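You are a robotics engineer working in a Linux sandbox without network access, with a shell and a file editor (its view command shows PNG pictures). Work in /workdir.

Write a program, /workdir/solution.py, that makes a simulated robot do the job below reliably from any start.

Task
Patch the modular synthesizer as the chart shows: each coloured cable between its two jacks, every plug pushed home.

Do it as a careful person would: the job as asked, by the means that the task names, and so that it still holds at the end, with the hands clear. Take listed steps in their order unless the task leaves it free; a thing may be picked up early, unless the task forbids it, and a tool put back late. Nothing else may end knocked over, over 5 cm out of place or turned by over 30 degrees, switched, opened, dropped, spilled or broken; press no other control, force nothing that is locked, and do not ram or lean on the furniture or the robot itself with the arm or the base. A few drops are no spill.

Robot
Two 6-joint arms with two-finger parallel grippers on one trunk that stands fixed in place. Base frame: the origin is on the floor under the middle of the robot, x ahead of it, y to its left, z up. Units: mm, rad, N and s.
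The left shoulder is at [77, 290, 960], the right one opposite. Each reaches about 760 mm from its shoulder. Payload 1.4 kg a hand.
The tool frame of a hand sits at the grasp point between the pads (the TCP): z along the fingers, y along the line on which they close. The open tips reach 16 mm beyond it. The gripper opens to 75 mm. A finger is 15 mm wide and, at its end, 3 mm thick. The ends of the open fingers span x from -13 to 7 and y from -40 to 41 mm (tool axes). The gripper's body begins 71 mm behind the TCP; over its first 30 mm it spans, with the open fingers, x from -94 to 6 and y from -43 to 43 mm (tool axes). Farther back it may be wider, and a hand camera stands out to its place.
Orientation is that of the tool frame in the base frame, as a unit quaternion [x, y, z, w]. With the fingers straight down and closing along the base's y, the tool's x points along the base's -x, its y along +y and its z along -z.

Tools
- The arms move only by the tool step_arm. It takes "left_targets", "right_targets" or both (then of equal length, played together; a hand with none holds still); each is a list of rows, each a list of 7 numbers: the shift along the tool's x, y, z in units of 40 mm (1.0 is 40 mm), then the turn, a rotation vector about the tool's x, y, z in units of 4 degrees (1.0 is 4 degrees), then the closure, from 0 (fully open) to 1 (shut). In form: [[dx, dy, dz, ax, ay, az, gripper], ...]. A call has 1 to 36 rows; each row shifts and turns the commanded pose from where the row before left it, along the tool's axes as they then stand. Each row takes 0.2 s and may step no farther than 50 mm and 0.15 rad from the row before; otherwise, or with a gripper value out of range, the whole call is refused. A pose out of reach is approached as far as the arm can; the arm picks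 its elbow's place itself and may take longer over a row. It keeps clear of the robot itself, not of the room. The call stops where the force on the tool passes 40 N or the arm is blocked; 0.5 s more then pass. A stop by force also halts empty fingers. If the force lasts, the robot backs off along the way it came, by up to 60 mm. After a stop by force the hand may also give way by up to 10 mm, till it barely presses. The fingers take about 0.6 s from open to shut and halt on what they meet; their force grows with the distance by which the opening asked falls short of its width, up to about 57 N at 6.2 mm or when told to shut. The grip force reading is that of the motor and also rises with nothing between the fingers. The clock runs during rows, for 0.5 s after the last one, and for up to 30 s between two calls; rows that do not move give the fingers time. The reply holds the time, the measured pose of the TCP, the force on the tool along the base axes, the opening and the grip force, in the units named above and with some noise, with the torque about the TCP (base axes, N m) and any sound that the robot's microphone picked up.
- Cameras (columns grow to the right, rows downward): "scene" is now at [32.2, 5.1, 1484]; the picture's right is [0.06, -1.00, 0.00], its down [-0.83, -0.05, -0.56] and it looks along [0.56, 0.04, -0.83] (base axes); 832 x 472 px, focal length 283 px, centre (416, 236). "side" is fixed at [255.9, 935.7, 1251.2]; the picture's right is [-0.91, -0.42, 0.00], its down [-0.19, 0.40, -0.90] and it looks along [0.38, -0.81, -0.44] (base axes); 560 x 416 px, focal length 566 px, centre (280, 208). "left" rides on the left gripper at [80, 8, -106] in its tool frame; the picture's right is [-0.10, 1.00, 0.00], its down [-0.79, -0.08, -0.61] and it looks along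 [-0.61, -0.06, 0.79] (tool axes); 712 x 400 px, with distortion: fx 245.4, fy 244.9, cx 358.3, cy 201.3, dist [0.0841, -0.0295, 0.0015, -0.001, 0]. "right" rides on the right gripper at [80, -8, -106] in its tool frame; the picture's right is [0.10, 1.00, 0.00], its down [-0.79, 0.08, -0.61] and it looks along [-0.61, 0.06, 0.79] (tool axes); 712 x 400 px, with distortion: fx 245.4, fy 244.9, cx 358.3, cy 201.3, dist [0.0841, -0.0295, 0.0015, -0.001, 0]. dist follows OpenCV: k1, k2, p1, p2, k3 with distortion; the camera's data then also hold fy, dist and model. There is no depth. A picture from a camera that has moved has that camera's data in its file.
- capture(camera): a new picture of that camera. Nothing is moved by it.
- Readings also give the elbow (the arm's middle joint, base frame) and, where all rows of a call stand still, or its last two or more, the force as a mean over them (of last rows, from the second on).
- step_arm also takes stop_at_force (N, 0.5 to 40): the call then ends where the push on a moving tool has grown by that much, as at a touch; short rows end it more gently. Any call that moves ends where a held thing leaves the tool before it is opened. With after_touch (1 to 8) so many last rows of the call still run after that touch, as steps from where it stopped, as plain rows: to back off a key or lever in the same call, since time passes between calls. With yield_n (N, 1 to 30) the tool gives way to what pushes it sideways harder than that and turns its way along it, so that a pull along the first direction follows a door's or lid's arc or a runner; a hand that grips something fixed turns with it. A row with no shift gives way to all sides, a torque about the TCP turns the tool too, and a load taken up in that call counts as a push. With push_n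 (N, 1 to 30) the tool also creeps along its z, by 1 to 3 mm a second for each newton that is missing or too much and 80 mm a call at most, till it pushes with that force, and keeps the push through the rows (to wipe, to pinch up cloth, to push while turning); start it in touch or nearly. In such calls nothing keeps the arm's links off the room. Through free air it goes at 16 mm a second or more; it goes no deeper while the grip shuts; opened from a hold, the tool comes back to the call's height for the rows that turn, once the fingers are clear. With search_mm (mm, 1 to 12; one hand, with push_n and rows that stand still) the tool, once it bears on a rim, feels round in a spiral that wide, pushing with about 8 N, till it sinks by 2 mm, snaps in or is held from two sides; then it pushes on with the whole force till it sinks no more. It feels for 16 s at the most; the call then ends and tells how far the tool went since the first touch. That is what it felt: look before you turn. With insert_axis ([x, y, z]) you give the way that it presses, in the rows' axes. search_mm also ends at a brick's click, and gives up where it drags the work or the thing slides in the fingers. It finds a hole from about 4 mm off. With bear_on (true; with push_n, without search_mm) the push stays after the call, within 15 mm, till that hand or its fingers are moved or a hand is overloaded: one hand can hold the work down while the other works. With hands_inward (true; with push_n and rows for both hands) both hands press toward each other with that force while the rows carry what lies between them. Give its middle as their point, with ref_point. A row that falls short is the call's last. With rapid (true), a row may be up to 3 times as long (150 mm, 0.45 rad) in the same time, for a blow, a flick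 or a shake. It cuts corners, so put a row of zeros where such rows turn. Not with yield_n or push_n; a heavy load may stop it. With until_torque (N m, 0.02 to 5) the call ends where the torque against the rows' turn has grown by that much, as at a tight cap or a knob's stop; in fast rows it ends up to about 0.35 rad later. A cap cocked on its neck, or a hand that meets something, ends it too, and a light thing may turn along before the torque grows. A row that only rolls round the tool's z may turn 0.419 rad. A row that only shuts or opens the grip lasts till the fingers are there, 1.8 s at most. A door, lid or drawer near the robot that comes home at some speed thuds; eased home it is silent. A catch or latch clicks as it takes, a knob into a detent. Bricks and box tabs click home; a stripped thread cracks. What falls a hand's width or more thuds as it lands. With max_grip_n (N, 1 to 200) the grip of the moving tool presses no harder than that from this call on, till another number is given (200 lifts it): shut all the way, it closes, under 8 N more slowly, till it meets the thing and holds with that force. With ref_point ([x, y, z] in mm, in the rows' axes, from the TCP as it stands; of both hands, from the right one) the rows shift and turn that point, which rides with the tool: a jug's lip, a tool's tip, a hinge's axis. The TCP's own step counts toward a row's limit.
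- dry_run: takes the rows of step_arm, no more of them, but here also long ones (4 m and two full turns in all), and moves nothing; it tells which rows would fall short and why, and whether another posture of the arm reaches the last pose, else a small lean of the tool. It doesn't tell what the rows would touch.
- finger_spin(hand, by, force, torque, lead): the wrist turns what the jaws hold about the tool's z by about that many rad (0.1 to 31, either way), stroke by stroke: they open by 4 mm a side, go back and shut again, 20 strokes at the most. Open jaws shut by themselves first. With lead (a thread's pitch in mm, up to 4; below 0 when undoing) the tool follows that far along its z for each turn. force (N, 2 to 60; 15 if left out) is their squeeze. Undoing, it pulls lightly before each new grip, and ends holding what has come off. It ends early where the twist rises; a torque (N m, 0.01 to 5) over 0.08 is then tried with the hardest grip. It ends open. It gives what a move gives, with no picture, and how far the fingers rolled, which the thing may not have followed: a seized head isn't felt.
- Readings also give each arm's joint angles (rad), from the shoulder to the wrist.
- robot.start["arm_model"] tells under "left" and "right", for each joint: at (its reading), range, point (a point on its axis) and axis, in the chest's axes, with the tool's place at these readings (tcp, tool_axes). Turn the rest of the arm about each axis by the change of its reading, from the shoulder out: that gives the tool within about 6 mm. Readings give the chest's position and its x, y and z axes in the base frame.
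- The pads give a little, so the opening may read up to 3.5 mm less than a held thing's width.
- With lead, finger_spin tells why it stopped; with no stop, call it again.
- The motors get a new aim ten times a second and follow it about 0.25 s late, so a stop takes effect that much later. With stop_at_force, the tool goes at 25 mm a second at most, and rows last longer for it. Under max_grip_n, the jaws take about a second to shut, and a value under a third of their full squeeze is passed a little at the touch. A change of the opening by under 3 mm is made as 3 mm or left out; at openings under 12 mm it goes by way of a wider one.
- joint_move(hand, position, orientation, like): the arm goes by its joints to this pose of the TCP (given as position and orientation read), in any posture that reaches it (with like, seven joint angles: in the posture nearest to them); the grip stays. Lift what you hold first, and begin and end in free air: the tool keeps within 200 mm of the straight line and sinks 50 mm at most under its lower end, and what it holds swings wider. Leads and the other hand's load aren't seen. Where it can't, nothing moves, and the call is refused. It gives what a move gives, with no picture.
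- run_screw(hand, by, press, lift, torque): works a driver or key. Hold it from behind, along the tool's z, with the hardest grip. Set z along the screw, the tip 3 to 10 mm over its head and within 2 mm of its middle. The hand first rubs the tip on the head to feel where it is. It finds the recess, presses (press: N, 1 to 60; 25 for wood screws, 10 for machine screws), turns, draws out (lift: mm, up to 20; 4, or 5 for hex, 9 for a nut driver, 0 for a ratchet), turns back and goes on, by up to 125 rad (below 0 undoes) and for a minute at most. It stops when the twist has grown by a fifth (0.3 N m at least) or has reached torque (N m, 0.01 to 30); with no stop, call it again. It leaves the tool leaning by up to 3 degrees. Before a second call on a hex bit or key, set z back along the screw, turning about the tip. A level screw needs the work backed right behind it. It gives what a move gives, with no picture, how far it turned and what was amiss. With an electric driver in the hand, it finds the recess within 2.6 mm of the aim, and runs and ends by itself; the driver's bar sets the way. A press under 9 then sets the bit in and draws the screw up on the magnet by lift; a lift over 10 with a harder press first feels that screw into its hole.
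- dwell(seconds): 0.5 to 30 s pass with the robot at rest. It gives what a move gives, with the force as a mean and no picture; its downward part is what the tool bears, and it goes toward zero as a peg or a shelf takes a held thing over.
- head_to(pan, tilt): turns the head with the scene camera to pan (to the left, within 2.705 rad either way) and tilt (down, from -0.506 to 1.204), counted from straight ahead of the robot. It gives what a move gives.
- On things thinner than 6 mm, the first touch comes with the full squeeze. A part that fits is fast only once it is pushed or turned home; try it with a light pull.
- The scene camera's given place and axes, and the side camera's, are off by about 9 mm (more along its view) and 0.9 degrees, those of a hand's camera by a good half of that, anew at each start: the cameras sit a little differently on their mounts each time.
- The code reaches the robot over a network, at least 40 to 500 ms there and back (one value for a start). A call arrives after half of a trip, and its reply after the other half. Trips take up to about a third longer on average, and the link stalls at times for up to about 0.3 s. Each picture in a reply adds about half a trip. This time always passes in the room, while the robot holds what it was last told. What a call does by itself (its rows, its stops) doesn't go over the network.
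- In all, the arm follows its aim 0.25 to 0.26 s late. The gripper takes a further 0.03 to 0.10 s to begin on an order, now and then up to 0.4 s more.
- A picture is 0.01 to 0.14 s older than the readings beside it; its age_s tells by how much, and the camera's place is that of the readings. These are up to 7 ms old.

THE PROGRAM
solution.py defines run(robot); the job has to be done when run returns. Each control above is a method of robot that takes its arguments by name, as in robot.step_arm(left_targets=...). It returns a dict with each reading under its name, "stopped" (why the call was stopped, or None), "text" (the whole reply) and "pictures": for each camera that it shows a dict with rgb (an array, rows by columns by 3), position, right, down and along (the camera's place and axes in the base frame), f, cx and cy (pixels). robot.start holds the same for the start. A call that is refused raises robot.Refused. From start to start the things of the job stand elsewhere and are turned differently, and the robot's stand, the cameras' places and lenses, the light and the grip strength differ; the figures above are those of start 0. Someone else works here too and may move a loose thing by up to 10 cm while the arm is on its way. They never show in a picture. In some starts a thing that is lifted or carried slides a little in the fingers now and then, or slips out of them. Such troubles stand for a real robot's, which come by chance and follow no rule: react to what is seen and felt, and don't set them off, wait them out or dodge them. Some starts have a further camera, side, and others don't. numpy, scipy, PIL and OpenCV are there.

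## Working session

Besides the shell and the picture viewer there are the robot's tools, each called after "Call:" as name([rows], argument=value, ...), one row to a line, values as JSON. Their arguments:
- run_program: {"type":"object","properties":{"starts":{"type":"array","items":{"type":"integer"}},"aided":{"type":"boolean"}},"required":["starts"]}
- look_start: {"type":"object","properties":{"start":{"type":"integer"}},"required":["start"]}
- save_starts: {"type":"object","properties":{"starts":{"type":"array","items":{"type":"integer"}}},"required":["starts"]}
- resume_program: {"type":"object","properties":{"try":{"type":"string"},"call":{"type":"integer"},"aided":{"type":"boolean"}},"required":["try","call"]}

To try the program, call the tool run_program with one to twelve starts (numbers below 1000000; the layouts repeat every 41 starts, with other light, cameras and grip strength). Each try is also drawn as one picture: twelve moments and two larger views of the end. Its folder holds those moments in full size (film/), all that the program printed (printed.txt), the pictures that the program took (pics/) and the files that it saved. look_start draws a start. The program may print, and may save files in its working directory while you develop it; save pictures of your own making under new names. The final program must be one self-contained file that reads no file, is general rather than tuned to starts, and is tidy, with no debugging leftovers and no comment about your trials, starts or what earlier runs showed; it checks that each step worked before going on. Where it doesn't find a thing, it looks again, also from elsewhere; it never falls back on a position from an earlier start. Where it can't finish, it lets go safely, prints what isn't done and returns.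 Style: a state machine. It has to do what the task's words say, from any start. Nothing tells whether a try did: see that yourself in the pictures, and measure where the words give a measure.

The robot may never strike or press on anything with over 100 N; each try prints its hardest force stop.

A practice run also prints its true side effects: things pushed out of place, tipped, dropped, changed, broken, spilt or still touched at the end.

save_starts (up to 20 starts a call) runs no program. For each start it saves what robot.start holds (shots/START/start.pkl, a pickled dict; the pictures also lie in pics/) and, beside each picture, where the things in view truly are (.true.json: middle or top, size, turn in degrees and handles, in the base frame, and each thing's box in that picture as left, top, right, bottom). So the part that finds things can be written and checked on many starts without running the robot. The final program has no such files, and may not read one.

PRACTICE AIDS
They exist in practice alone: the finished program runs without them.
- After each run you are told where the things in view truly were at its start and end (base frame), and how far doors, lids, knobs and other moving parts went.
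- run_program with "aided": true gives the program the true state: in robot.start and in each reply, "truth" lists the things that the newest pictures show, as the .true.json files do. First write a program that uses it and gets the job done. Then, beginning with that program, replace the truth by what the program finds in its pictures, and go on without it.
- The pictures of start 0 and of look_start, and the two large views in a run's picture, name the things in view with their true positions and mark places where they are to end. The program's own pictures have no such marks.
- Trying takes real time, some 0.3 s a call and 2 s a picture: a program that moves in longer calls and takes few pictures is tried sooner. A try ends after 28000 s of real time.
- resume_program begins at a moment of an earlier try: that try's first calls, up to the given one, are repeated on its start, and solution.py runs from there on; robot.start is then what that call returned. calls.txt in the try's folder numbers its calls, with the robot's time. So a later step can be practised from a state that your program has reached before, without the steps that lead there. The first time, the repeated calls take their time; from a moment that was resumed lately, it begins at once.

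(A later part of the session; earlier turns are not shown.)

```bash
cd /workdir && cat src/e_job.py
```

```text
# ---------------------------------------------------------------- the job

TABLE_Z, BOARD_Z = 740.0, 749.0
PARKED = {"left": Pose([250, 450, 1000], hand_axes(30, 0)), "right": Pose([265, -450, 976], hand_axes(0, 0))}
# The hand's outermost points in the tool frame: fingertips, camera, gripper body and wrist.
HULL = np.array([[0, 0, 16], [104, 0, -100], [104, 0, -130], [75, 0, -100], [-94, 50, -64], [-94, -50, -64],
                 [10, 50, -64], [10, -50, -64], [-44, 0, -200]], float)
# At a hand-over the two hands close at right angles; the left one looks from two places on its way to the plug.
QUARTER_TURN = Pose(R=about_z(90))
LOOKOUTS = (Pose([50, -80, -90]), Pose([35, 0, -12]))
WITHDRAWN = Pose([10, 0, -50])
# How far from the body the right hand takes a lying plug's pin, and a hanging one's.
PIN_HOLD, HANGING_PIN_HOLD = 13.8, 17.5
# The fingers' opening on a pin and on a body.
PIN_GAPS, BODY_GAPS = (0.8, 3.6), (7.0, 10.5)
# The farthest that a cable's two plugs are taken apart, seen from above.
SPAN = 270.0
# From a lying plug to where its cable's other plug is handed over.
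BESIDE = np.array([70.0, 100.0, 95.0])
# A place that suits the right hand.
HANDY_SPOT = np.array([450.0, -120.0, BOARD_Z])
# Where the left hand holds a cable up, and about where the free plug then hangs.
HOLD_UP, DANGLE = np.array([510.0, -10.0, 1310.0]), np.array([530.0, -20.0, 990.0])
# A plug is not home if it seems to stand out farther than this: when it was not heard to snap, when it was, and from afar.
PROUD_UNHEARD, PROUD, PROUD_FROM_AFAR = 0.6, 1.3, 3.5
SETBACKS_PER_CABLE, REGRIPS, INSPECTIONS = 12, 3, 4


class Setback(Exception):
    """A step did not work; the job goes on from what is then in the hands."""


class Job:
    """The state machine. Each state is a method that returns the name of the next one.

    The right hand picks a plug up by its pin and holds it out; the left hand takes it by its body and plugs it in.
    A cable's second plug is picked up before the first is carried off, so that nothing is dragged."""

    def __init__(self, robot):
        self.robot = robot
        self.rig = Rig(robot)
        self.known = self.rig.known
        self.chart, self.patch = None, {}
        self.plugged, self.abandoned = set(), set()
        self.colour, self.jack, self.loose = None, None, []
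        self.panel_lost = False
        self.grips = {"left": None, "right": None}
        self.last_seen, self.lanes = np.array([400.0, 0.0, BOARD_Z]), {}
        self.misses, self.drift = [], np.zeros(2)
        self.snapped, self.regrips = False, 0
        self.setbacks = dict.fromkeys([None, *COLOURS], 0)
        self.setbacks_in_a_row = self.inspections = 0

    def work(self, state="survey"):
        while state:
            checkpoint(self, state)  #D
            try:
                state = getattr(self, state)()
            except (Setback, self.robot.Refused) as setback:
                print(f"{self.colour or 'start'}, {state}: {setback}")
                log("SETBACK", state, setback); snap("side", "scene")  #D
                self.setbacks[self.colour] += 1
                self.setbacks_in_a_row += 1
                state = "recover" if self.setbacks[self.colour] < SETBACKS_PER_CABLE + 8 else "report"

    # ------------------------------------------------------------ helpers

    def open_jacks(self):
        return [jack for jack in self.patch[self.colour] if jack not in self.plugged]

    def jack_place(self, jack):
        return self.known.panel()(JACKS[jack])

    def standing(self, jack, offset=(0, 0, 0)):
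        """The pose of a plug that is home in a jack, or offset from there in the panel's axes."""
        panel = self.known.panel()
        return Pose(panel(JACKS[jack] + offset), hand_axes(heading(panel.R[:, 0]), 0))

    def hold(self, jack):
        """The left hand's pose on a plug for this jack, in the plug's frame: the farther the jack, the more it leans."""
        for lean in range(25, 60, 3):
            hold = grasp(lean, -17, 8)
            if self.rig.spare("left", self.standing(jack, (5, 0, PIN + 18)) @ hold) > 0.3:
                break
        return hold

    def plug_in(self, side):
        return self.rig.pose(side) @ self.grips[side]

    def headroom(self, pose, floor):
        """How far the hand keeps above a level, and off the robot's platform, the synthesizer, its plugs and the chart."""
        points = pose(HULL)
        x, _, z = points.T
        panel, chart = self.known.panel().inv()(points), self.chart.inv()(points)
        return min((z - floor).min(), np.maximum(x - 175, z - 895).min(),
                   np.max([*(np.abs(panel[:, :2]) - [95, 195]).T, panel[:, 2] - 15], axis=0).min(),
                   np.max([*(np.abs(panel[:, :2]) - [95, 155]).T, panel[:, 2] - 50], axis=0).min(),
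                   np.max([chart[:, 0] - 150, np.abs(chart[:, 1]) - 260, chart[:, 2] - 40], axis=0).min())

    def can_take(self, side, pose, floor, spare=0.05):
        return self.rig.spare(side, pose) > spare and self.headroom(pose, floor) > 0

    def note_grip(self, side, plug):
        """Notes the pose of the plug that a hand has just taken, in the hand's frame; None if it has let go."""
        self.grips[side] = plug and centred(plug)
        self.setbacks_in_a_row = 0

    def check_grips(self):
        for side, grip in self.grips.items():
            if grip and self.rig.arms[side].gap < 0.5:
                self.note_grip(side, None)
                raise Setback(f"the plug slipped out of the {side} hand")

    def move(self, goals, **options):
        reply = self.rig.move(goals, **options)
        if reply["stopped"]:
            self.rig.play({side: [] for side in goals}, 2)
        self.check_grips()
        if reply["stopped"] or "would meet" in reply["text"]:
            raise Setback("a hand was stopped on its way")

    def park_empty_hands(self):
        goals = {side: PARKED[side] for side, grip in self.grips.items() if not grip}
        if goals:
            self.move(goals)

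    def travel(self, side, goal, floor, rest=2):
        """Moves a hand to a pose, by way of a higher one if it would dip under a level on the way."""
        route = self.rig.route(side, goal)
        if min(self.headroom(route(u), floor) for u in np.linspace(0.2, 0.8, 7)) < 0:
            self.move({side: route(0.5).shifted([0, 0, 50])})
        self.move({side: goal}, rest=rest)

    def lift(self, side, height, **options):
        self.move({side: self.rig.pose(side).shifted(UP * height)}, **options)

    def press(self, side, depth, step, force):
        """Lowers a hand until it meets this force. Returns the reply."""
        aim = self.rig.arms[side].aim
        reply = self.rig.play({side: [aim.shifted(-UP * d) for d in np.arange(step, depth + step, step)]}, stop_at_force=force)
        self.check_grips()
        return reply

    def scene_view(self, pan, tilt):
        self.robot.head_to(pan=pan, tilt=tilt)
        return View(self.robot.capture(camera="scene")["pictures"]["scene"])

    def panel_view(self):
        """A view from the left hand that shows the panel where it is thought to be."""
        view = self.rig.look("left")
        found = self.known.sight_panel(view)
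        log("landmarks", found)  #D
        if not found:
            self.panel_lost = True
            raise Setback("the synthesizer is not seen where it was")
        return self.rig.placed(view)

    # ------------------------------------------------------------ getting to know the scene

    def survey(self):
        """Finds the synthesizer and reads the chart, with the arms out of the way."""
        for side in SIDES:
            self.rig.open(side, 0, 0)
        self.move(PARKED)
        for pan, tilt in ((0.3, 0.8), (0.5, 0.65), (0.0, 0.9), (0.9, 0.85), (-0.5, 0.8)):
            view = self.scene_view(pan, tilt)
            panel = search_panel(view, Pose([520 * np.cos(pan), 150 + 520 * np.sin(pan), PANEL_Z]), np.arange(-60, 61, 3))
            reading = panel and read_chart(view, panel)
            if reading:
                self.known.place_panel(panel)
                self.chart, self.patch = reading
                return "calibrate"
        print("The synthesizer and its chart were not found.")
        return "report"

    def viewpoints(self, side, count):
        """Hand poses that show the panel from postures as unlike as possible, the best view of it first."""
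        random, panel, mount = np.random.default_rng(0), self.known.panel(), self.known.mount(side)
        poses, joints, overview = [], [], []
        for trial in range(6000):
            R = hand_axes(*random.uniform([-100, -15, -50], [100, 85, 50]))
            sight = unit(R @ mount.R @ [random.uniform(-0.5, 0.5), random.uniform(-0.5, -0.15), 1])
            target = panel([-15, random.uniform(-110, 70), 0])
            pose = Pose(target - sight * random.uniform(160, 280 + trial / 20) - R @ mount.p, R)
            if sight[2] < -0.42 and self.can_take(side, pose, 860, 0.12):
                local = (pose @ mount).inv()(panel(LANDMARKS))
                x, y = local[:, 0] / local[:, 2], local[:, 1] / local[:, 2]
                seen = np.sum((local[:, 2] > 0) & (np.abs(x) < 1.2) & (y > -0.7) & (y < 0.9 * np.abs(x) - 0.2) & (y < 0.3))
                if seen >= 12:
                    poses.append(pose)
                    joints.append(self.known.joints(side, pose) * [1.5, 1.5, 1.5, 1, 1, 0.8])
                    overview.append(seen - 10 * sight[2])
            if len(poses) >= 150:
                break
        if not poses:
            raise Setback(f"the {side} hand cannot get a view of the panel")
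        joints, chosen = np.array(joints), [int(np.argmax(overview))]
        while len(chosen) < min(count, len(poses)):
            chosen.append(int(np.argmax(np.linalg.norm(joints[:, None] - joints[chosen], axis=2).min(axis=1))))
        for i in range(1, len(chosen)):
            chosen[i:] = sorted(chosen[i:], key=lambda j: norm(joints[j] - joints[chosen[i - 1]]))
        return [poses[i] for i in chosen]

    def calibrate(self):
        """Learns how each hand and its camera truly lie, from views of the panel."""
        first = self.known.panel()
        for side, count in (("left", 9), ("right", 7)):
            casts = []
            for pose in self.viewpoints(side, count):
                self.travel(side, pose, 840, rest=1)
                view = self.rig.look(side)
                if self.known.sight_panel(view):
                    casts.append(self.rig.placed(view).cast(self.known.panel()(GREY_SPOTS)))
            log(side, len(casts), np.median(casts, axis=0))  #D
            self.travel(side, PARKED[side] if side == "left" else Pose([350, -100, 950], hand_axes(0, 0)), 840, 0)
            if len(casts) < count - 3:
                raise Setback(f"the {side} hand's camera did not make out the panel")
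            self.rig.arms[side].cast *= np.median(casts, axis=0) / np.median(casts, axis=0).min()
        self.known.revise()
        self.chart = self.chart.shifted(self.known.panel().p - first.p)
        log(self.known.panel().p, heading(self.known.panel().R[:, 0]))  #D
        return "decide"

    def decide(self):
        """Chooses the next step from what is plugged in and what is in the hands."""
        if any(self.grips.values()) and (self.colour in self.abandoned or self.setbacks_in_a_row > 3):
            return "set_down"
        if self.colour is None or self.colour in self.abandoned or not self.open_jacks():
            waiting = [colour for colour, jacks in self.patch.items()
                       if colour not in self.abandoned and not self.plugged.issuperset(jacks)]
            if not waiting:
                return "inspect"
            self.colour, self.loose = waiting[0], []
        if self.grips["right"] and not self.grips["left"]:
            return "present"
        if sum(grip is not None for grip in self.grips.values()) == len(self.open_jacks()):
            return "carry"
        if len(self.open_jacks()) == 1:
            return "unplug"
        if self.grips["left"]:
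            return "pick" if self.loose and not self.setbacks_in_a_row else "hang"
        return "pick" if self.loose else "find"

    # ------------------------------------------------------------ picking up

    def viewpoint(self, R, spot, height):
        """The right hand's pose with these axes that shows a spot beyond its fingers, from `height` above it."""
        mount = self.known.mount("right")
        sight = R @ mount.R @ [0, -0.5, 1]
        return Pose(spot + sight * height / sight[2] - R @ mount.p, R)

    def look_down(self, spot, height):
        """A view of a spot from above; None if it is out of reach."""
        swivel = heading(spot - self.rig.arms["right"].kinematics.points[0])
        for share, lean in ((0, -10), (0, 0), (0.5, 0), (0.5, 15), (1, 0), (1, 15), (1, 30), (1, 45)):
            pose = self.viewpoint(hand_axes(share * swivel, lean), spot, height)
            if self.can_take("right", pose, 790):
                self.travel("right", pose, 800, rest=1)
                return self.rig.look("right")
        return None

    def plugs_near(self, spot, reach, height):
        """Looks down on a spot. Returns the loose plugs of the present cable that the right hand can pick up there."""
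        view = self.look_down(spot, height)
        if view is None:
            return []
        plugs = []
        for plug, score in lying_plugs(view, self.colour, BOARD_Z + 5, spot, reach):
            log("   lying", plug.p, heading(plug.R[:, 2]), score, on_wood(view, plug))  #D
            if not on_wood(view, plug):
                plug = Pose(view.on_level(view.project(plug.p), TABLE_Z + 5), plug.R)
            held = self.grips["left"] and norm(view.project(plug.p) - view.project(self.plug_in("left").p)) < 25
            off_synthesizer = np.any(np.abs(self.known.panel().inv()(plug.p)[:2]) > [90, 190])
            if score > 0.7 and not held and off_synthesizer and (self.pin_grasp(plug) or self.shift_plan(plug)):
                plugs.append(plug)
        note("lying", view, plugs=plugs)  #D
        return plugs[:2]

    def can_reach_down(self, pose):
        return all(self.can_take("right", pose.shifted(UP * lift), TABLE_Z - 8) for lift in (0, 25))

    def pin_grasp(self, plug, along=PIN_HOLD, tilts=(25, 20, 30, 15, 35, 10)):
        """The right hand's pose on the pin of a lying plug; None if there is none."""
        return next(filter(self.can_reach_down, (plug @ grasp(90 + tilt, along, 11.5) for tilt in tilts)), None)

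    def shift_plan(self, plug):
        """For a plug whose pin cannot be taken where it lies: a hold on its body, and a motion to a better place."""
        middle = plug @ Pose([0, 0, -12])
        holds = list(filter(self.can_reach_down, (middle @ Pose(R=about_x(flip)) @ grasp(90 + tilt, 0, 11.5)
                                                  for tilt in (0, -15, 15, -30, 30) for flip in (0, 180))))
< truncated lines 291-460 >
...("right").shifted([0, -60, 0])
        self.move(goals)
        self.move({"left": self.over(70, (-15, 0))}, pace=25, rest=1)
        self.panel_view()
        self.misses, self.snapped, self.regrips = [], False, 0
        return "aim"

    def aim(self):
        """Measures the panel and the plug's front end in one picture, from over a bare spot beside the jack."""
        rig, jack = self.rig, JACKS[self.open_jacks()[0]]
        crowd = sum(np.sign(JACKS[other][1] - jack[1]) for other in self.plugged if norm(JACKS[other] - jack) < 40)
        aside = np.array([0.0, -6.0 if crowd > 0 else 6.0])
        self.drift = aside / 6
        if rig.spare("left", self.over(18, aside)) < 0.05:
            raise Setback("the jack is out of reach with this hold")
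        self.move({"left": self.over(18, aside)}, pace=25, stop_at_force=22)
        rig.play({"left": []}, 1)
        view, guess = self.panel_view(), self.plug_in("left")
        plug, score = fit_plug([view], self.colour, guess, [0.1, 2, 4, 0.1, 0.1], whole=False)
        note("aim", view, plug=plug, guess=guess); log("aim", score, (guess.inv() @ plug).p); compare(self.colour, plug)  #D
        if score > 0.3:
            self.grips["left"] = rig.pose("left").inv() @ plug
        rig.settle("left", self.over(15, aside), 2.0, 2)
        return "touch"

    def look_in_touch(self):
        """A view while the pin bears on the panel, and the calibration as it is under that load."""
        view, loaded = self.rig.look("left"), copy.copy(self.known)
        found = loaded.sight_panel(view)
        log("   found", found, "moved", self.tip(loaded) - self.tip())  #D
        return view.at(loaded.camera("left", view.joints)), loaded

    def touch(self):
        """Sets the pin's tip on the panel. That tells how far it is along the camera's line of sight to it."""
        for force in (6, 8):
            self.press("left", 40, 2.5, force)
            if self.tip()[2] < 4:
                break
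        view, loaded = self.look_in_touch()
        hand = loaded.hand("left", view.joints)
        tip = (hand @ self.grips["left"])([0, 0, PIN])
        spot = view.on_level(view.project(tip), PANEL_Z)
        note("touch", view, guess=hand @ self.grips["left"], points=[spot])  #D
        if norm(spot - tip) > 12:
            raise Setback("the pin did not come down on the panel")
        self.grips["left"] = self.grips["left"].shifted(hand.R.T @ (spot - tip))
        log("TOUCH", spot - tip, self.tip(loaded)); compare(self.colour, hand @ self.grips["left"])  #D
        return "probe"

    def likeliest_offset(self):
        """Where to put the tip next, from the jack, seeing that it did not go in at the earlier places."""
        grid = level_grid((0, 0), (8.25, 8.25), 0.5, 0)[..., :2]
        belief = (1 + np.sum((grid / [1.8, 1.1]) ** 2, axis=2)) ** -2
        for miss in self.misses:
            belief *= 1 - 0.9 * np.exp(-(np.sum((grid - miss) ** 2, axis=2) / 1.8) ** 2)
        return grid.reshape(-1, 2)[np.argmax(cv2.GaussianBlur(belief, (0, 0), 1.6))]

    def probe(self):
        """Tries the pin at the likeliest place with a light push."""
        offset = self.likeliest_offset() - self.drift
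        self.lift("left", 6 - self.tip()[2], pace=10)
        self.move({"left": self.over(5, offset)}, pace=10)
        self.rig.settle("left", self.over(3.5, offset), 0.9, 5)
        before = self.tip()
        self.press("left", 28, 2, 7)
        log("aimed", offset, "at", before, "pressed", self.tip())  #D
        if -2.5 <= self.tip()[2] < -0.7:
            self.press("left", 20, 1.5, 10)
            log("again", self.tip())  #D
        if self.tip()[2] < -2.5:
            return "seat"
        view, loaded = self.look_in_touch()
        self.misses.append(self.tip(loaded)[:2])
        self.drift += 0.5 * (np.clip(self.misses[-1] - before[:2], -2, 2) - self.drift)
        note("miss", view, guess=loaded.hand("left", view.joints) @ self.grips["left"]); log("MISS", self.tip(loaded)); compare(self.colour, loaded.hand("left", view.joints) @ self.grips["left"])  #D
        if len(self.misses) > 15:
            raise Setback("the pin does not find the jack")
        if len(self.misses) % 6:
            return "probe"
        self.lift("left", 12, pace=10)
        return "aim"

    def seat(self):
        """Pushes the plug harder and harder until it snaps home, and once more; then lets go of it."""
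        for force in (17, 24, 30):
            last = self.snapped
            self.snapped |= "snap" in self.press("left", 30, 1.5, force)["text"]
            log("seat", self.tip(), self.rig.arms["left"].force, self.snapped); compare(self.colour, self.plug_in("left"))  #D
            if last and force > 17:
                break
        if not self.snapped and self.tip()[2] > 4 - PIN:
            raise Setback("the plug does not go home")
        self.jack = self.open_jacks()[0]
        self.plugged.add(self.jack)
        self.note_grip("left", None)
        self.rig.open("left", 18, 2)
        self.move({"left": self.rig.pose("left").shifted(self.known.panel().R @ [-25, 0, 70])}, pace=20, rest=1)
        return "verify"

    def protrusion(self, view, colour, jack):
        """How far a plug stands out of a jack; None if none is seen there."""
        plug, score = fit_plug([view], colour, self.standing(jack, (0, 0, 3)), [0.1, 1, 4, 3, 0.1])
        note("seated", view, plug=plug); log("   standing", jack, score, plug.p[2] - PANEL_Z)  #D
        return plug.p[2] - PANEL_Z if score > 0.55 else None

    def verify(self):
        """Looks whether the plug stands home in its jack."""
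        height = self.protrusion(self.panel_view(), self.colour, self.jack)
        doubtful = not self.snapped if height is None else height > (PROUD if self.snapped else PROUD_UNHEARD)
        if doubtful and self.regrips < REGRIPS:
            self.regrips += 1
            self.grip_standing(self.jack, height or 0.0)
            return "seat"
        self.lift("left", 60)
        return "decide"

    def grip_standing(self, jack, height):
        """The left hand takes hold of a plug that stands in a jack."""
        rig, hold = self.rig, self.hold(jack)
        rig.open("left", 20, 0)
        self.move({"left": self.standing(jack, (-10, 0, height + 35)) @ hold}, pace=25, rest=1)
        self.panel_view()
        plug = self.standing(jack, (0, 0, height))
        self.move({"left": plug @ hold}, pace=10, rest=1)
        rig.settle("left", plug @ hold, 1.2)
        rig.open("left", 0, 4)
        self.plugged.discard(jack)
        if not BODY_GAPS[0] < rig.arms["left"].gap < BODY_GAPS[1]:
            rig.open("left", 18, 2)
            raise Setback("there is no plug to take hold of")
        self.note_grip("left", rig.pose("left").inv() @ plug)
        self.patch[self.colour].sort(key=lambda other: other != jack)

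    # ------------------------------------------------------------ making good

    def recover(self):
        """Lifts the hands clear after a setback; gives a cable up after too many."""
        rig = self.rig
        goals = {side: rig.pose(side).shifted(UP * np.clip(930 - rig.pose(side).p[2], 0, 70)) for side in SIDES}
        self.move(goals, pace=20, rest=2)
        if self.colour is None:
            self.known.reset()
            return "survey" if self.setbacks[None] < 3 else "finish"
        if self.setbacks[self.colour] >= SETBACKS_PER_CABLE:
            self.abandoned.add(self.colour)
        elif self.panel_lost:
            return "relocate"
        self.park_empty_hands()
        return "decide"

    def relocate(self):
        """Looks for the synthesizer anew: with the left hand's camera from two heights, and with the head's."""
        for rise in (0, 70):
            self.lift("left", rise, rest=1)
            view, before = self.rig.look("left"), self.known.panel()
            for source in ("memory", "hand", "head"):
                trial = copy.copy(self.known)
                trial.state, trial.covariance = trial.state.copy(), trial.covariance.copy()
                if source != "memory":
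                    wide = view if source == "hand" else self.scene_view(np.radians(heading(before.p)), 0.8)
                    panel = search_panel(wide, before, np.arange(-45, 46, 3))
                    if not panel:
                        continue
                    trial.place_panel(panel)
                if trial.sight_panel(view):
                    self.known = self.rig.known = trial
                    self.panel_lost = False
                    return "decide"
        raise Setback("the synthesizer is not found")

    def unplug(self):
        """Pulls a cable's one plug out again, to get at its other end."""
        jack, = self.plugged & set(self.patch[self.colour])
        self.move({"right": PARKED["right"]})
        self.travel("left", self.standing(jack, (-25, 0, 120)) @ self.hold(jack), 860, rest=1)
        self.panel_view()
        self.grip_standing(jack, 0.0)
        self.lift("left", 40, pace=8)
        return "decide"

    def hang(self):
        """The left hand holds its cable up until the free plug hangs in the air; rolled the other way each time."""
        self.loose, here = [], self.rig.pose("left").p
        self.park_empty_hands()
        self.move({"left": Pose([min(here[0], 480), here[1], 1140], hand_axes(-45, 60))}, pace=30)
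        roll = about_z(100 * (-1) ** self.setbacks[self.colour])
        self.move({"left": Pose(HOLD_UP, hand_axes(-35, 100) @ roll)}, pace=25, rest=10)
        snap("side", "scene")  #D
        return "catch"

    def catching_frame(self, plug):
        """A hanging plug's frame, turned to where the right hand can take its pin, and that hold; None if there is none."""
        for angle in (115, 105, 95, 88, 82):
            for yaw in (45, 60, 30, 75, 15, 90, 0, 105, -15):
                frame, hold = plug_frame(plug.p, plug.R[:, 2], about_z(yaw)[:, 1]), grasp(angle, HANGING_PIN_HOLD, 6)
                if all(self.can_take("right", frame @ hold @ Pose([0, 0, -back]), 800, 0.1) for back in (0, 90)):
                    return frame, hold
        return None

    def catch(self):
        """The right hand looks at the hanging plug from three sides and takes it by its pin."""
        rig, views = self.rig, []
        rig.open("right", 26, 0)
        for yaw in (85, 55, 20):
            self.move({"right": self.viewpoint(hand_axes(yaw, 62), DANGLE, 80)}, rest=2)
            views.append(rig.look("right"))
        found = hanging_plugs(views, self.colour, DANGLE)
        log("hanging", [(plug.p, plug.R[:, 2], round(score, 2)) for plug, score in found[:4]]); [note("hanging%d" % i, view, plugs=[f[0] for f in found[:3]]) for i, view in enumerate(views)]  #D
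        plan = next(filter(None, (self.catching_frame(plug) for plug, score in found if score > 0.6)), None)
        if not plan:
            raise Setback("the free plug does not hang where it can be taken")
        plug, hold = plan
        compare(self.colour, plug)  #D
        self.move({"right": plug @ hold @ Pose([0, 0, -90])})
        self.move({"right": plug @ hold @ Pose([0, 0, -35])}, pace=20, rest=2)
        plug, score = fit_plug([rig.look("right")], self.colour, plug, [1.5, 4, 4, 6, 2])
        log("close", score, (plan[0].inv() @ plug).p, hold.R[:, 2], (plug @ hold).R[:, 2]); compare(self.colour, plug)  #D
        for _ in range(4 if score > 0.4 else 0):
            self.move({"right": plug @ hold}, pace=10, rest=1)
            rig.settle("right", plug @ hold, 1.2)
            rig.open("right", 0, 4)
            gap = rig.arms["right"].gap
            log("caught", gap); snap("right")  #D
            if PIN_GAPS[0] < gap < PIN_GAPS[1]:
                self.note_grip("right", rig.pose("right").inv() @ plug)
                self.move({"left": Pose(plug.p + [0, 180, 170], hand_axes(-20, 45))}, pace=25)
                return "decide"
            rig.open("right", 26, 4)
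            sight = unit(plug.p - (rig.pose("right") @ self.known.mount("right")).p)
            plug = plug.shifted(sight * (7 if gap <= PIN_GAPS[0] else -5))
        self.move({"right": plug @ hold @ Pose([0, 0, -90])})
        raise Setback("the fingers did not get the hanging plug's pin")

    def set_down(self):
        """Sets a held plug down on the table, to be taken afresh or left: on the cleared board if its other end is loose."""
        side, panel = "left" if self.grips["left"] else "right", self.known.panel()
        self.park_empty_hands()
        spot = panel([-140, panel.inv()(self.rig.pose(side).p)[1], 0])
        if len(self.open_jacks()) == 2 and not all(self.grips.values()):
            spot = self.last_seen = np.mean(list(self.lanes.values()), axis=0) - [0, 15, 0]
        R = hand_axes(heading(spot - self.rig.arms[side].kinematics.points[0]), 10)
        self.move({side: Pose([*spot[:2], 910], R)}, pace=25)
        self.move({side: Pose([*spot[:2], 810], R)}, pace=25, rest=1)
        self.press(side, 70, 4, 8)
        self.note_grip(side, None)
        self.rig.open(side, 30)
        self.lift(side, 130)
        self.park_empty_hands()
        self.loose = []
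        return "decide"

    # ------------------------------------------------------------ finishing

    def inspect(self):
        """Looks at every plug once more, from three places."""
        self.inspections += 1
        self.move({"right": PARKED["right"]})
        heights = {(colour, jack): [] for colour, jacks in self.patch.items() for jack in jacks if jack in self.plugged}
        for y in (-100, 0, 100):
            self.travel("left", self.standing("FILTER CUTOFF", (-110, y, 110)) @ grasp(25, -17, 8), 860, rest=1)
            view = self.panel_view()
            for (colour, jack), seen in heights.items():
                height = self.protrusion(view, colour, jack) if abs(JACKS[jack][1] - y) < 140 else None
                seen += [] if height is None else [height]
        for (colour, jack), seen in heights.items():
            if min(seen, default=99) > PROUD_FROM_AFAR:
                print(f"{colour}: the plug in {jack} does not seem to be home")
                if self.inspections < INSPECTIONS:
                    self.colour, self.loose, self.snapped, self.regrips = colour, [], False, 0
                    self.grip_standing(jack, min(seen, default=0.0))
                    return "seat"
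                self.plugged.discard(jack)
        return "finish"

    def finish(self):
        self.move({side: self.rig.pose(side).shifted(UP * 50) for side in SIDES})
        self.move(PARKED)
        snap("side", "scene")  #D
        return "report"

    def report(self):
        for side in SIDES:
            self.rig.open(side, 30)
        missing = [f"{colour} in {jack}" for colour, jacks in self.patch.items() for jack in jacks if jack not in self.plugged]
        print("The patch is complete." if self.patch and not missing else "Not done: " + (", ".join(missing) or "all of it"))
        return None
```

```bash
cd /workdir && sed -n 286,465p src/e_job.py
```

```text
    def shift_plan(self, plug):
        """For a plug whose pin cannot be taken where it lies: a hold on its body, and a motion to a better place."""
        middle = plug @ Pose([0, 0, -12])
        holds = list(filter(self.can_reach_down, (middle @ Pose(R=about_x(flip)) @ grasp(90 + tilt, 0, 11.5)
                                                  for tilt in (0, -15, 15, -30, 30) for flip in (0, 180))))
        way, swing = unit((HANDY_SPOT - middle.p) * [1, 1, 0]), wrap(195 - heading(plug.R[:, 2]))
        for share, distance in product((1.0, 0.7, 0.4), (40, 70, 100)):
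            motion = Pose(middle.p + distance * way, about_z(share * swing)) @ Pose(-middle.p)
            for hold in holds if self.pin_grasp(motion @ plug, tilts=[25]) else []:
                if self.can_reach_down(motion @ hold):
                    return hold, motion
        return None

    def close_on(self, goal):
        """Lowers the open right hand until it touches, and shuts it. Returns the opening."""
        self.move({"right": goal.shifted(UP * 16)}, rest=1)
        self.rig.settle("right", goal.shifted(UP * 10), 1.2)
        self.press("right", 27, 3, 6)
        self.rig.play({"right": [self.rig.arms["right"].aim.shifted(UP * 1.2)]})
        self.rig.open("right", 0, 4)
        log("gap", self.rig.arms["right"].gap, goal.R.T @ (self.rig.pose("right").p - goal.p))  #D
        return self.rig.arms["right"].gap

    def find(self):
        """Looks for the present cable's plugs: where plugs were last seen, then all over the table."""
        self.rig.open("right", 18, 0)
        elsewhere = [np.array([x, y, BOARD_Z]) for y in (-300, -100, 100) for x in (350, 550)]
        for spot in (self.last_seen + [0, -40, 0], *elsewhere):
            self.loose = sorted(self.plugs_near(spot, 250, 250), key=lambda plug: -plug.p[1])
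            if self.loose:
                return "pick"
        self.setbacks[self.colour] += 4
        raise Setback("no plug is in sight and in reach")

    def pick(self):
        """The right hand takes a lying plug by its pin."""
        rig = self.rig
        expected = self.loose.pop(0)
        rig.open("right", 18, 0)
        for _ in range(3):
            plugs = self.plugs_near(expected.p, 150, 170) or self.plugs_near(expected.p + [80, 0, 0], 200, 220)
            if not plugs:
                raise Setback("the plug is no longer where it was")
            plug, *others = sorted(plugs, key=lambda plug: norm(plug.p - expected.p))
            if norm(plug.p - expected.p) < 45:
                break
            expected = plug
        compare(self.colour, plug)  #D
        self.last_seen = plug.p
        if not self.grips["left"]:
            self.loose = others or self.loose
            self.lanes.setdefault(self.colour, plug.p)
        if not self.pin_grasp(plug) or self.setbacks_in_a_row > 1 and self.shift_plan(plug):
            self.loose.insert(0, plug)
            return "hang" if self.grips["left"] else "shift"
        for along in PIN_HOLD + np.array([0, 3, 6]):
            gap = self.close_on(self.pin_grasp(plug, along) or self.pin_grasp(plug).shifted(plug.R[:, 2] * (along - PIN_HOLD)))
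            if PIN_GAPS[0] < gap < PIN_GAPS[1]:
                self.note_grip("right", rig.pose("right").inv() @ plug)
                self.move({"right": rig.pose("right").shifted([10, 0, 70])})
                return "decide"
            rig.open("right", 18, 2)
            if gap <= PIN_GAPS[0]:
                break
        self.loose.append(plug)
        raise Setback("the fingers did not get the pin")

    def shift(self):
        """The right hand moves a lying plug by its body to where its pin can be taken."""
        rig = self.rig
        plug = self.loose.pop(0)
        hold, motion = self.shift_plan(plug)
        self.setbacks[self.colour] += 1
        rig.open("right", 24, 0)
        if not BODY_GAPS[0] < self.close_on(hold) < BODY_GAPS[1]:
            rig.open("right", 24, 2)
            raise Setback("the fingers did not get the plug's body")
        hold = rig.pose("right")
        self.lift("right", 16)
        if norm(turn_vector(motion.R)) > 0.7:
            # Drawn forward at the end, the plug has its cable straight behind it and does not spring back.
            self.move({"right": (motion @ hold).shifted(45 * UP - 90 * (motion @ plug).R[:, 2])}, pace=20)
        self.move({"right": (motion @ hold).shifted(UP * 14)}, pace=20, rest=1)
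        self.press("right", 33, 3, 6)
        rig.open("right", 22, 2)
        self.lift("right", 50)
        self.loose.insert(0, motion @ plug)
        self.setbacks_in_a_row = 0
        return "pick" if self.setbacks[self.colour] < SETBACKS_PER_CABLE else "recover"

    # ------------------------------------------------------------ handing over

    def station(self, wanted, places):
        """The right hand's pose at the place nearest to the wanted one where the left hand can take its plug."""
        held, hold = self.grips["right"], self.hold(self.open_jacks()[1 if self.grips["left"] else 0])
        for place in sorted(places, key=lambda place: norm(place - wanted)):
            for yaw, lean in ((75, 60), (75, 75), (60, 45), (75, 45), (90, 75), (90, 60), (60, 60)):
                R = hand_axes(yaw, lean)
                pose = Pose(place - R @ held.p, R)
                poses = [("right", pose), ("right", pose @ WITHDRAWN)]
                poses += [("left", pose @ held @ QUARTER_TURN @ shift @ hold) for shift in (Pose(), *LOOKOUTS)]
                if all(self.can_take(side, each, 800, 0.25) for side, each in poses):
                    return pose
        raise Setback("there is no place where both hands can meet")

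    def station_by_panel(self):
        """A station within the cable's reach of its first jack, clear of the left hand at work there."""
        jack = self.jack_place([*(self.plugged & set(self.patch[self.colour])), *self.open_jacks()][0])
        places = level_grid(jack, (300, 300), 20, 920).reshape(-1, 3)
        places = places[(np.linalg.norm((places - jack)[:, :2], axis=1) < SPAN) & (places[:, 1] < jack[1] - 120)]
        return self.station(jack + [-20, -170, 130], places)

    def present(self):
        """The right hand holds its plug out, and the left hand comes to look at it."""
        if len(self.open_jacks()) == 2:
            wanted = self.loose[0].p + BESIDE if self.loose else self.plug_in("right").p
            pose = self.station(wanted, level_grid(wanted, (130, 130), 20, max(wanted[2], 849)).reshape(-1, 3))
        else:
            pose = self.station_by_panel()
        log("station", pose.p, pose.R[:, 2])  #D
        self.rig.open("left", 40, 0)
        lookout = pose @ self.grips["right"] @ QUARTER_TURN @ LOOKOUTS[0] @ self.hold(self.open_jacks()[0])
        self.move({"right": pose, "left": lookout}, rest=2)
        return "take"

    def take(self):
        """The left hand measures the plug from two sides and takes it by its body."""
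        rig, hold = self.rig, self.hold(self.open_jacks()[0])
        views, guess = [rig.look("left")], self.plug_in("right") @ QUARTER_TURN
        plug, score = fit_plug(views, self.colour, guess, [2, 4, 4, 8, 2])
        note("take", views[0], plug=plug, guess=guess)  #D
        self.move({"left": plug @ LOOKOUTS[1] @ hold}, rest=2)
        views.append(rig.look("left"))
        plug, score = fit_plug(views, self.colour, plug, [4, 2, 3, 4, 2])
        note("take", views[1], plug=plug, guess=guess); log("take", score, (guess.inv() @ plug).p, np.degrees(turn_vector((guess.inv() @ plug).R))); compare(self.colour, plug)  #D
        if score < 0.5:
            raise Setback("the plug is not seen in the right hand")
        held = rig.pose("right").inv() @ plug
        rig.open("left", 22, 0)
        self.move({"left": plug @ hold}, pace=10, rest=1)
        rig.settle("left", plug @ hold, 1.2)
        carried = rig.pose("left").inv() @ rig.pose("right") @ held
        rig.open("left", 0, 4)
        log("gaps", rig.arms["left"].gap, rig.arms["right"].gap)  #D
        if not BODY_GAPS[0] < rig.arms["left"].gap < BODY_GAPS[1]:
            rig.open("left", 30, 2)
            self.move({"left": plug @ LOOKOUTS[1] @ hold}, pace=20)
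            raise Setback("the left hand did not get the plug")
        self.note_grip("left", carried)
        self.note_grip("right", None)
        rig.open("right", 18, 2)
        self.move({"right": rig.pose("right") @ WITHDRAWN})
        return "decide"

    # ------------------------------------------------------------ plugging in

    def over(self, height, offset=(0, 0)):
        """The left hand's pose with the pin's tip at this height over the jack."""
        return self.standing(self.open_jacks()[0], (*offset, PIN + height)) @ self.grips["left"].inv()

    def tip(self, known=None):
        """Where the pin's tip is from the jack, in the panel's axes."""
        known = known or self.known
        plug = known.panel().inv() @ known.hand("left", self.rig.arms["left"].joints) @ self.grips["left"]
        return plug([0, 0, PIN]) - JACKS[self.open_jacks()[0]]

    def carry(self):
        """Brings the plug high over its jack, with the cable's other end following, and checks the panel's place."""
        rig, goals = self.rig, {"left": self.over(130)}
        if self.grips["right"]:
            goals["right"] = self.station_by_panel()
            if rig.pose("right").p[2] < 880:
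                self.move({"left": rig.pose("left").shifted([0, 30, 80]), "right": rig.pose("right").shifted(UP * 80)})
        elif norm(rig.pose("right").p - rig.pose("left").p) < 150:
            goals["right"] = rig.pose("right").shifted([0, -60, 0])
        self.move(goals)
        self.move({"left": self.over(70, (-15, 0))}, pace=25, rest=1)
        self.panel_view()
        self.misses, self.snapped, self.regrips = [], False, 0
        return "aim"
```

```bash
cd /workdir && cat src/d_plug.py src/z_dev.py src/0_doc.py src/y_run.py
```

```text
# ---------------------------------------------------------------- plugs
# Plug frame: origin at the root of the pin, z along the pin, y along the line on which the fingers close on it.

PIN, BODY, BODY_RADIUS = 14.0, 24.5, 4.75


def plug_frame(root, axis, across):
    z = unit(axis)
    x = unit(np.cross(across, z))
    return Pose(root, np.column_stack([x, np.cross(z, x), z]))


def centred(plug):
    """A plug's pose in the tool frame once the fingers have closed on it."""
    return plug_frame(plug.p * [1, 0, 1], plug.R[:, 2] * [1, 0, 1], [0, 1, 0])


def grasp(angle, along, depth):
    """The tool's pose in the plug frame: the pin points `angle` degrees from the fingers toward the camera,
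    and the plug's point at `along` lies `depth` beyond the TCP."""
    R = about_y(-angle)
    return Pose(np.array([0, 0, along]) - R @ [0, 0, depth], R)


def outline_marks(band, whole):
    """Points just inside a plug's outline, then as many just outside it; of its front end alone unless `whole`.
    Each row: along the axis, across it, toward the rim of an end face, and onward in the picture."""
    inner, outer = [], []
    for side in (1, -1):
        widths = [(along, BODY_RADIUS) for along in (np.linspace(2 - BODY, -2, 7) if whole else (-0.5, -2, -3.5))]
        for along, radius in widths + [(-BODY - 4, 3.3), (-BODY - 8, 2.7)] * whole:
            inner.append([along, side * max(radius - band, 0), 0, 0])
            outer.append([along, side * (radius + band), 0, 0])
        for off in (1.0, 2.2, 3.2):
            rim = np.sqrt(BODY_RADIUS ** 2 - off ** 2)
            inner.append([0, side * off, rim, -band])
            outer.append([0, side * off, rim, band])
    return np.array(inner + outer)[..., None]


def outline_scores(view, image, roots, axes, band, whole=True):
    """For each plug pose, by how much the image is stronger `band` mm inside its outline than outside."""
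    sight = unit(roots - 12 * axes - view.pose.p)
    across = unit(np.cross(axes, sight))
    onward = np.cross(sight, across)
    bulge = np.abs(np.sum(axes * sight, axis=1))[:, None, None] * onward[:, None]
    marks = outline_marks(band, whole)
    points = (roots[:, None] + marks[:, 0] * axes[:, None] + marks[:, 1] * across[:, None]
              + marks[:, 2] * bulge + marks[:, 3] * onward[:, None])
    inside, outside = np.split(view.sample(points, image), 2, axis=1)
    return np.mean(inside - outside, axis=1)


def fit_plug(views, colour, guess, spread, whole=True):
    """The pose near a guess at which a plug best matches the views, and its poorest match among them (0 to 1).
    `spread` is the doubt in the guess: along its three axes (mm) and about its x and y (degrees)."""
    def poses(draws):
        offsets = draws * spread
        about = np.radians(offsets[:, 3:])
        axes = np.column_stack([np.sin(about[:, 1]), -np.sin(about[:, 0]), np.cos(about).prod(axis=1)])
        return guess(offsets[:, :3]), unit(axes) @ guess.R.T

    def matches(images, draws, band):
        return np.array([outline_scores(view, image, *poses(draws), band, whole) for view, image in zip(views, images)])

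    def scaled_chroma(view, draws):
        roots, axes = poses(draws)
        image = view.chroma(colour)
        return image / max(np.percentile(view.sample((roots - 3 * axes)[None], image), 70), 4.0)

    random, tints = np.random.default_rng(0), [view.tint(colour) for view in views]
    images, draws = tints, 1.3 * random.normal(size=(4000, 5))
    for band, kept in ((2.5, 100), (2.0, 60), (1.6, 60), (1.5, 60), (1.0, 60), (1.0, 80)):
        best = draws[np.argsort(0.01 * np.sum(draws ** 2, axis=1) - matches(images, draws, band).sum(axis=0))[:kept]]
        if band == 1.6:
            best = best[np.linalg.norm(best - best[0], axis=1) < 2]
            images = [scaled_chroma(view, best) for view in views]
        jitter = np.minimum(0.3, 0.25 * band * np.array([1, 1, 1, 3, 3]) / spread)
        draws = best[random.integers(len(best), size=1200)] + jitter * random.normal(size=(1200, 5))
    draw = best.mean(axis=0, keepdims=True)
    roots, axes = poses(draw)
    return plug_frame(roots[0], axes[0], guess.R[:, 1]), float(matches(tints, draw, 2.2).min())


def pointing(azimuths, tilt):
    """Unit vectors that lean from straight down by `tilt` toward each azimuth."""
    return np.array([about_z(azimuth) @ about_y(-tilt) @ -UP for azimuth in azimuths])


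def search_plugs(views, colour, middles, ways, spread):
    """Plugs with their middle at one of these points and their pin about one of these ways: best first, with their match."""
    middles = middles[::len(middles) * len(ways) // 30000 + 1]
    if not len(middles):
        return []
    axes, middles = np.tile(ways, (len(middles), 1)), np.repeat(middles, len(ways), axis=0)
    scores = np.min([outline_scores(view, view.tint(colour), middles + 12 * axes, axes, 2.5) for view in views], axis=0)
    found = []
    while len(found) < 3 and scores.max() > 0.4:
        best = np.argmax(scores)
        guesses = [plug_frame(middles[best] + 12 * axis, axis, np.cross(axis, UP)) for axis in (axes[best], -axes[best])]
        plug, score = max((fit_plug(views, colour, guess, spread) for guess in guesses), key=lambda fit: fit[1])
        found.append((plug, score))
        local = plug.inv()(middles)
        scores[(np.hypot(local[:, 0], local[:, 1]) < 9) & (np.abs(local[:, 2] + 20) < 35)] = scores[best] = 0
    return sorted(found, key=lambda fit: -fit[1])


def lying_plugs(view, colour, z, centre, reach):
    """The plugs of a colour that lie at height z within reach of a point."""
    grid = level_grid(centre, (reach, reach), 2.0, z)
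    middles = grid[cv2.blur(view.sample(grid, view.tint(colour)), (3, 3)) > 0.55]
    return search_plugs([view], colour, middles, pointing(range(0, 360, 15), 90), [0.1, 2, 6, 8, 0.1])


def hanging_plugs(views, colour, centre):
    """The plugs of a colour that hang near a point and are seen in two of the views."""
    def thick(view):
        tint = view.tint(colour)
        return view.sample(grid, cv2.blur(tint, (5, 5)) - cv2.blur(tint, (31, 31))) > 0.4

    grid = np.vstack([level_grid(centre, (120, 120), 3.0, centre[2] + z) for z in range(-120, 120, 3)])
    ways = np.vstack([pointing(np.arange(0, 360, 1200 / tilt), tilt) for tilt in (10, 27, 44, 61, 78)])
    found = []
    for (first, in_first), (second, in_second) in combinations([(view, thick(view)) for view in views], 2):
        found += search_plugs([first, second], colour, grid[in_first & in_second], ways, [2, 2, 6, 8, 8])
    return sorted(found, key=lambda fit: -fit[1])


def on_wood(view, plug):
    """Whether a lying plug has the wooden board on both sides of it."""
    beside = [[[-5, y, along] for along in range(-16, 13, 4)] for y in (-12, -9, 9, 12)]
    rgb = np.float32(view.sample(plug(beside)))
    return np.percentile((rgb[..., 0] - rgb[..., 2]) / (rgb.sum(axis=2) + 10), 60) > 0.09




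# ---------------------------------------------------------------- development harness
import pickle, time, os
np.set_printoptions(precision=2, suppress=True, linewidth=200)
KEYS = ('t:', 'left_', 'right_', 'chest', 'head', 'left joints', 'right joints')
class Spy:
    def __init__(s, robot, n=0): s.r = robot; s.n = n; s.start = robot.start; s.Refused = robot.Refused; s.t0 = time.time(); s.truth = None; s.t = 0
    def __getattr__(s, name):
        def call(**kw):
            r = getattr(s.r, name)(**kw); s.n += 1; s.truth = r.get('truth', s.truth); s.t = r.get('t', s.t)
            for c, pic in (r.get('pictures') or {}).items():
                import json
                cv2.imwrite('p_%03d_%s.png' % (s.n, c), pic['rgb'][..., ::-1], [cv2.IMWRITE_PNG_COMPRESSION, 1])
                json.dump({k: np.asarray(v).tolist() for k, v in pic.items() if k != 'rgb'}, open('p_%03d_%s.json' % (s.n, c), 'w'))
            notes = [l for l in r['text'].split('\n') if l and not l.startswith(KEYS) and not l.startswith('stops so far')]
            if name != 'capture' and notes and not (len(notes) == 1 and 'as much as was asked' in notes[0]): log('   #', name, {k: v for k, v in kw.items() if 'targets' not in k}, [n[:330] for n in notes])
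            return r
        return call
SPY = [None]
def log(*a):
    with open('log.txt', 'a') as f: print('[%d t%.0f w%.0f]' % (SPY[0].n, SPY[0].t, time.time() - SPY[0].t0), *[round(float(x), 2) if isinstance(x, (float, np.floating)) else x for x in a], file=f)
def freeze(o, memo):
    if isinstance(o, Spy): return ('@spy',)
    if isinstance(o, dict): return {k: freeze(v, memo) for k, v in o.items() if k != 'sightings'}
    if isinstance(o, (list, tuple, set)): return type(o)(freeze(v, memo) for v in o)
    if type(o).__name__ in globals() and hasattr(o, '__dict__') and not isinstance(o, np.ndarray):
        if id(o) in memo: return ('@ref', id(o))
        memo[id(o)] = 1; return ('@obj', id(o), type(o).__name__, freeze(o.__dict__, memo))
    return o
def thaw(o, memo):
    if isinstance(o, tuple) and o and isinstance(o[0], str) and o[0][:1] == '@':
        if o[0] == '@spy': return SPY[0]
        if o[0] == '@ref': return memo[o[1]]
        x = memo[o[1]] = object.__new__(globals()[o[2]]); x.__dict__.update(thaw(o[3], memo))
        if o[2] == 'Calibration': x.sightings = []
        return x
    if isinstance(o, dict): return {k: thaw(v, memo) for k, v in o.items()}
    if isinstance(o, (list, tuple, set)): return type(o)(thaw(v, memo) for v in o)
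    return o
def checkpoint(job, state):
    log('=====', state, job.colour); pickle.dump((SPY[0].n, state, freeze(job, {})), open('ck_%03d_%s.pk' % (SPY[0].n, state), 'wb'))
def note(tag, view, **kw):
    pickle.dump(dict(tag=tag, n=SPY[0].n, side=getattr(view, 'side', 'scene'), pose=(view.pose.p, view.pose.R), **freeze(kw, {})), open('v_%03d_%s.pk' % (SPY[0].n, tag), 'wb'))
def snap(*cams):
    for c in cams or ('side',):
        try: SPY[0].capture(camera=c)
        except SPY[0].Refused: pass
def true_plugs(col):
    out = []
    for t in SPY[0].truth or []:
        if t['name'] == col + ' mini plug':
            y = np.radians(t['yaw']); a = np.radians(t['tilt']); ax = -np.array([-np.sin(a) * np.sin(y), np.sin(a) * np.cos(y), np.cos(a)])
            out.append((np.array(t['centre']) + 11 * ax, ax))
    return out
def compare(col, P):
    T = [t for t in SPY[0].truth or [] if t['name'] == col + ' mini plug']
    if T:
        c = P([0, 0, -11]); t = min(T, key=lambda t: norm(t['centre'] - c)); e = t['centre'] - c
        log('   truth-est', e, 'in plug frame', P.R.T @ e, 'tilt', t['tilt'], 'est %.0f' % np.degrees(np.arccos(-P.R[2, 2])))
_play = Rig.play
def play(self, paths, rest=0, **kw):
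    r = _play(self, paths, rest, **kw)
    if VERBOSE: log('     lag', *[(h[0], np.round(e[:3], 1).tolist(), np.round(np.degrees(e[3:]), 1).tolist(), self.arms[h].force.tolist()) for h in paths for e in [self.arms[h].reading.minus(self.arms[h].aim)]])
    return r
Rig.play = play
VERBOSE = False
def run(robot):
    spy = SPY[0] = Spy(robot)
    if robot.start.get('t', 99) > 0.5:
        spy.n, state, frozen = pickle.load(open(RESUME, 'rb')); job = thaw(frozen, {}); state = RESUME_STATE or state
    else: job, state = Job(spy), 'survey'
    job.work(state)

"""Patches the modular synthesizer as its chart shows.

The head camera finds the synthesizer and reads the chart. Views of the panel then tell how the hands and their
cameras truly lie. Cable by cable, the right hand picks up a plug by its pin and holds it out; the left hand takes it
by its body, feels for the jack and pushes it home. At the end every plug is looked at once more.

Units are mm, N and degrees unless stated otherwise."""

def run(robot):
    Job(robot).work()
```

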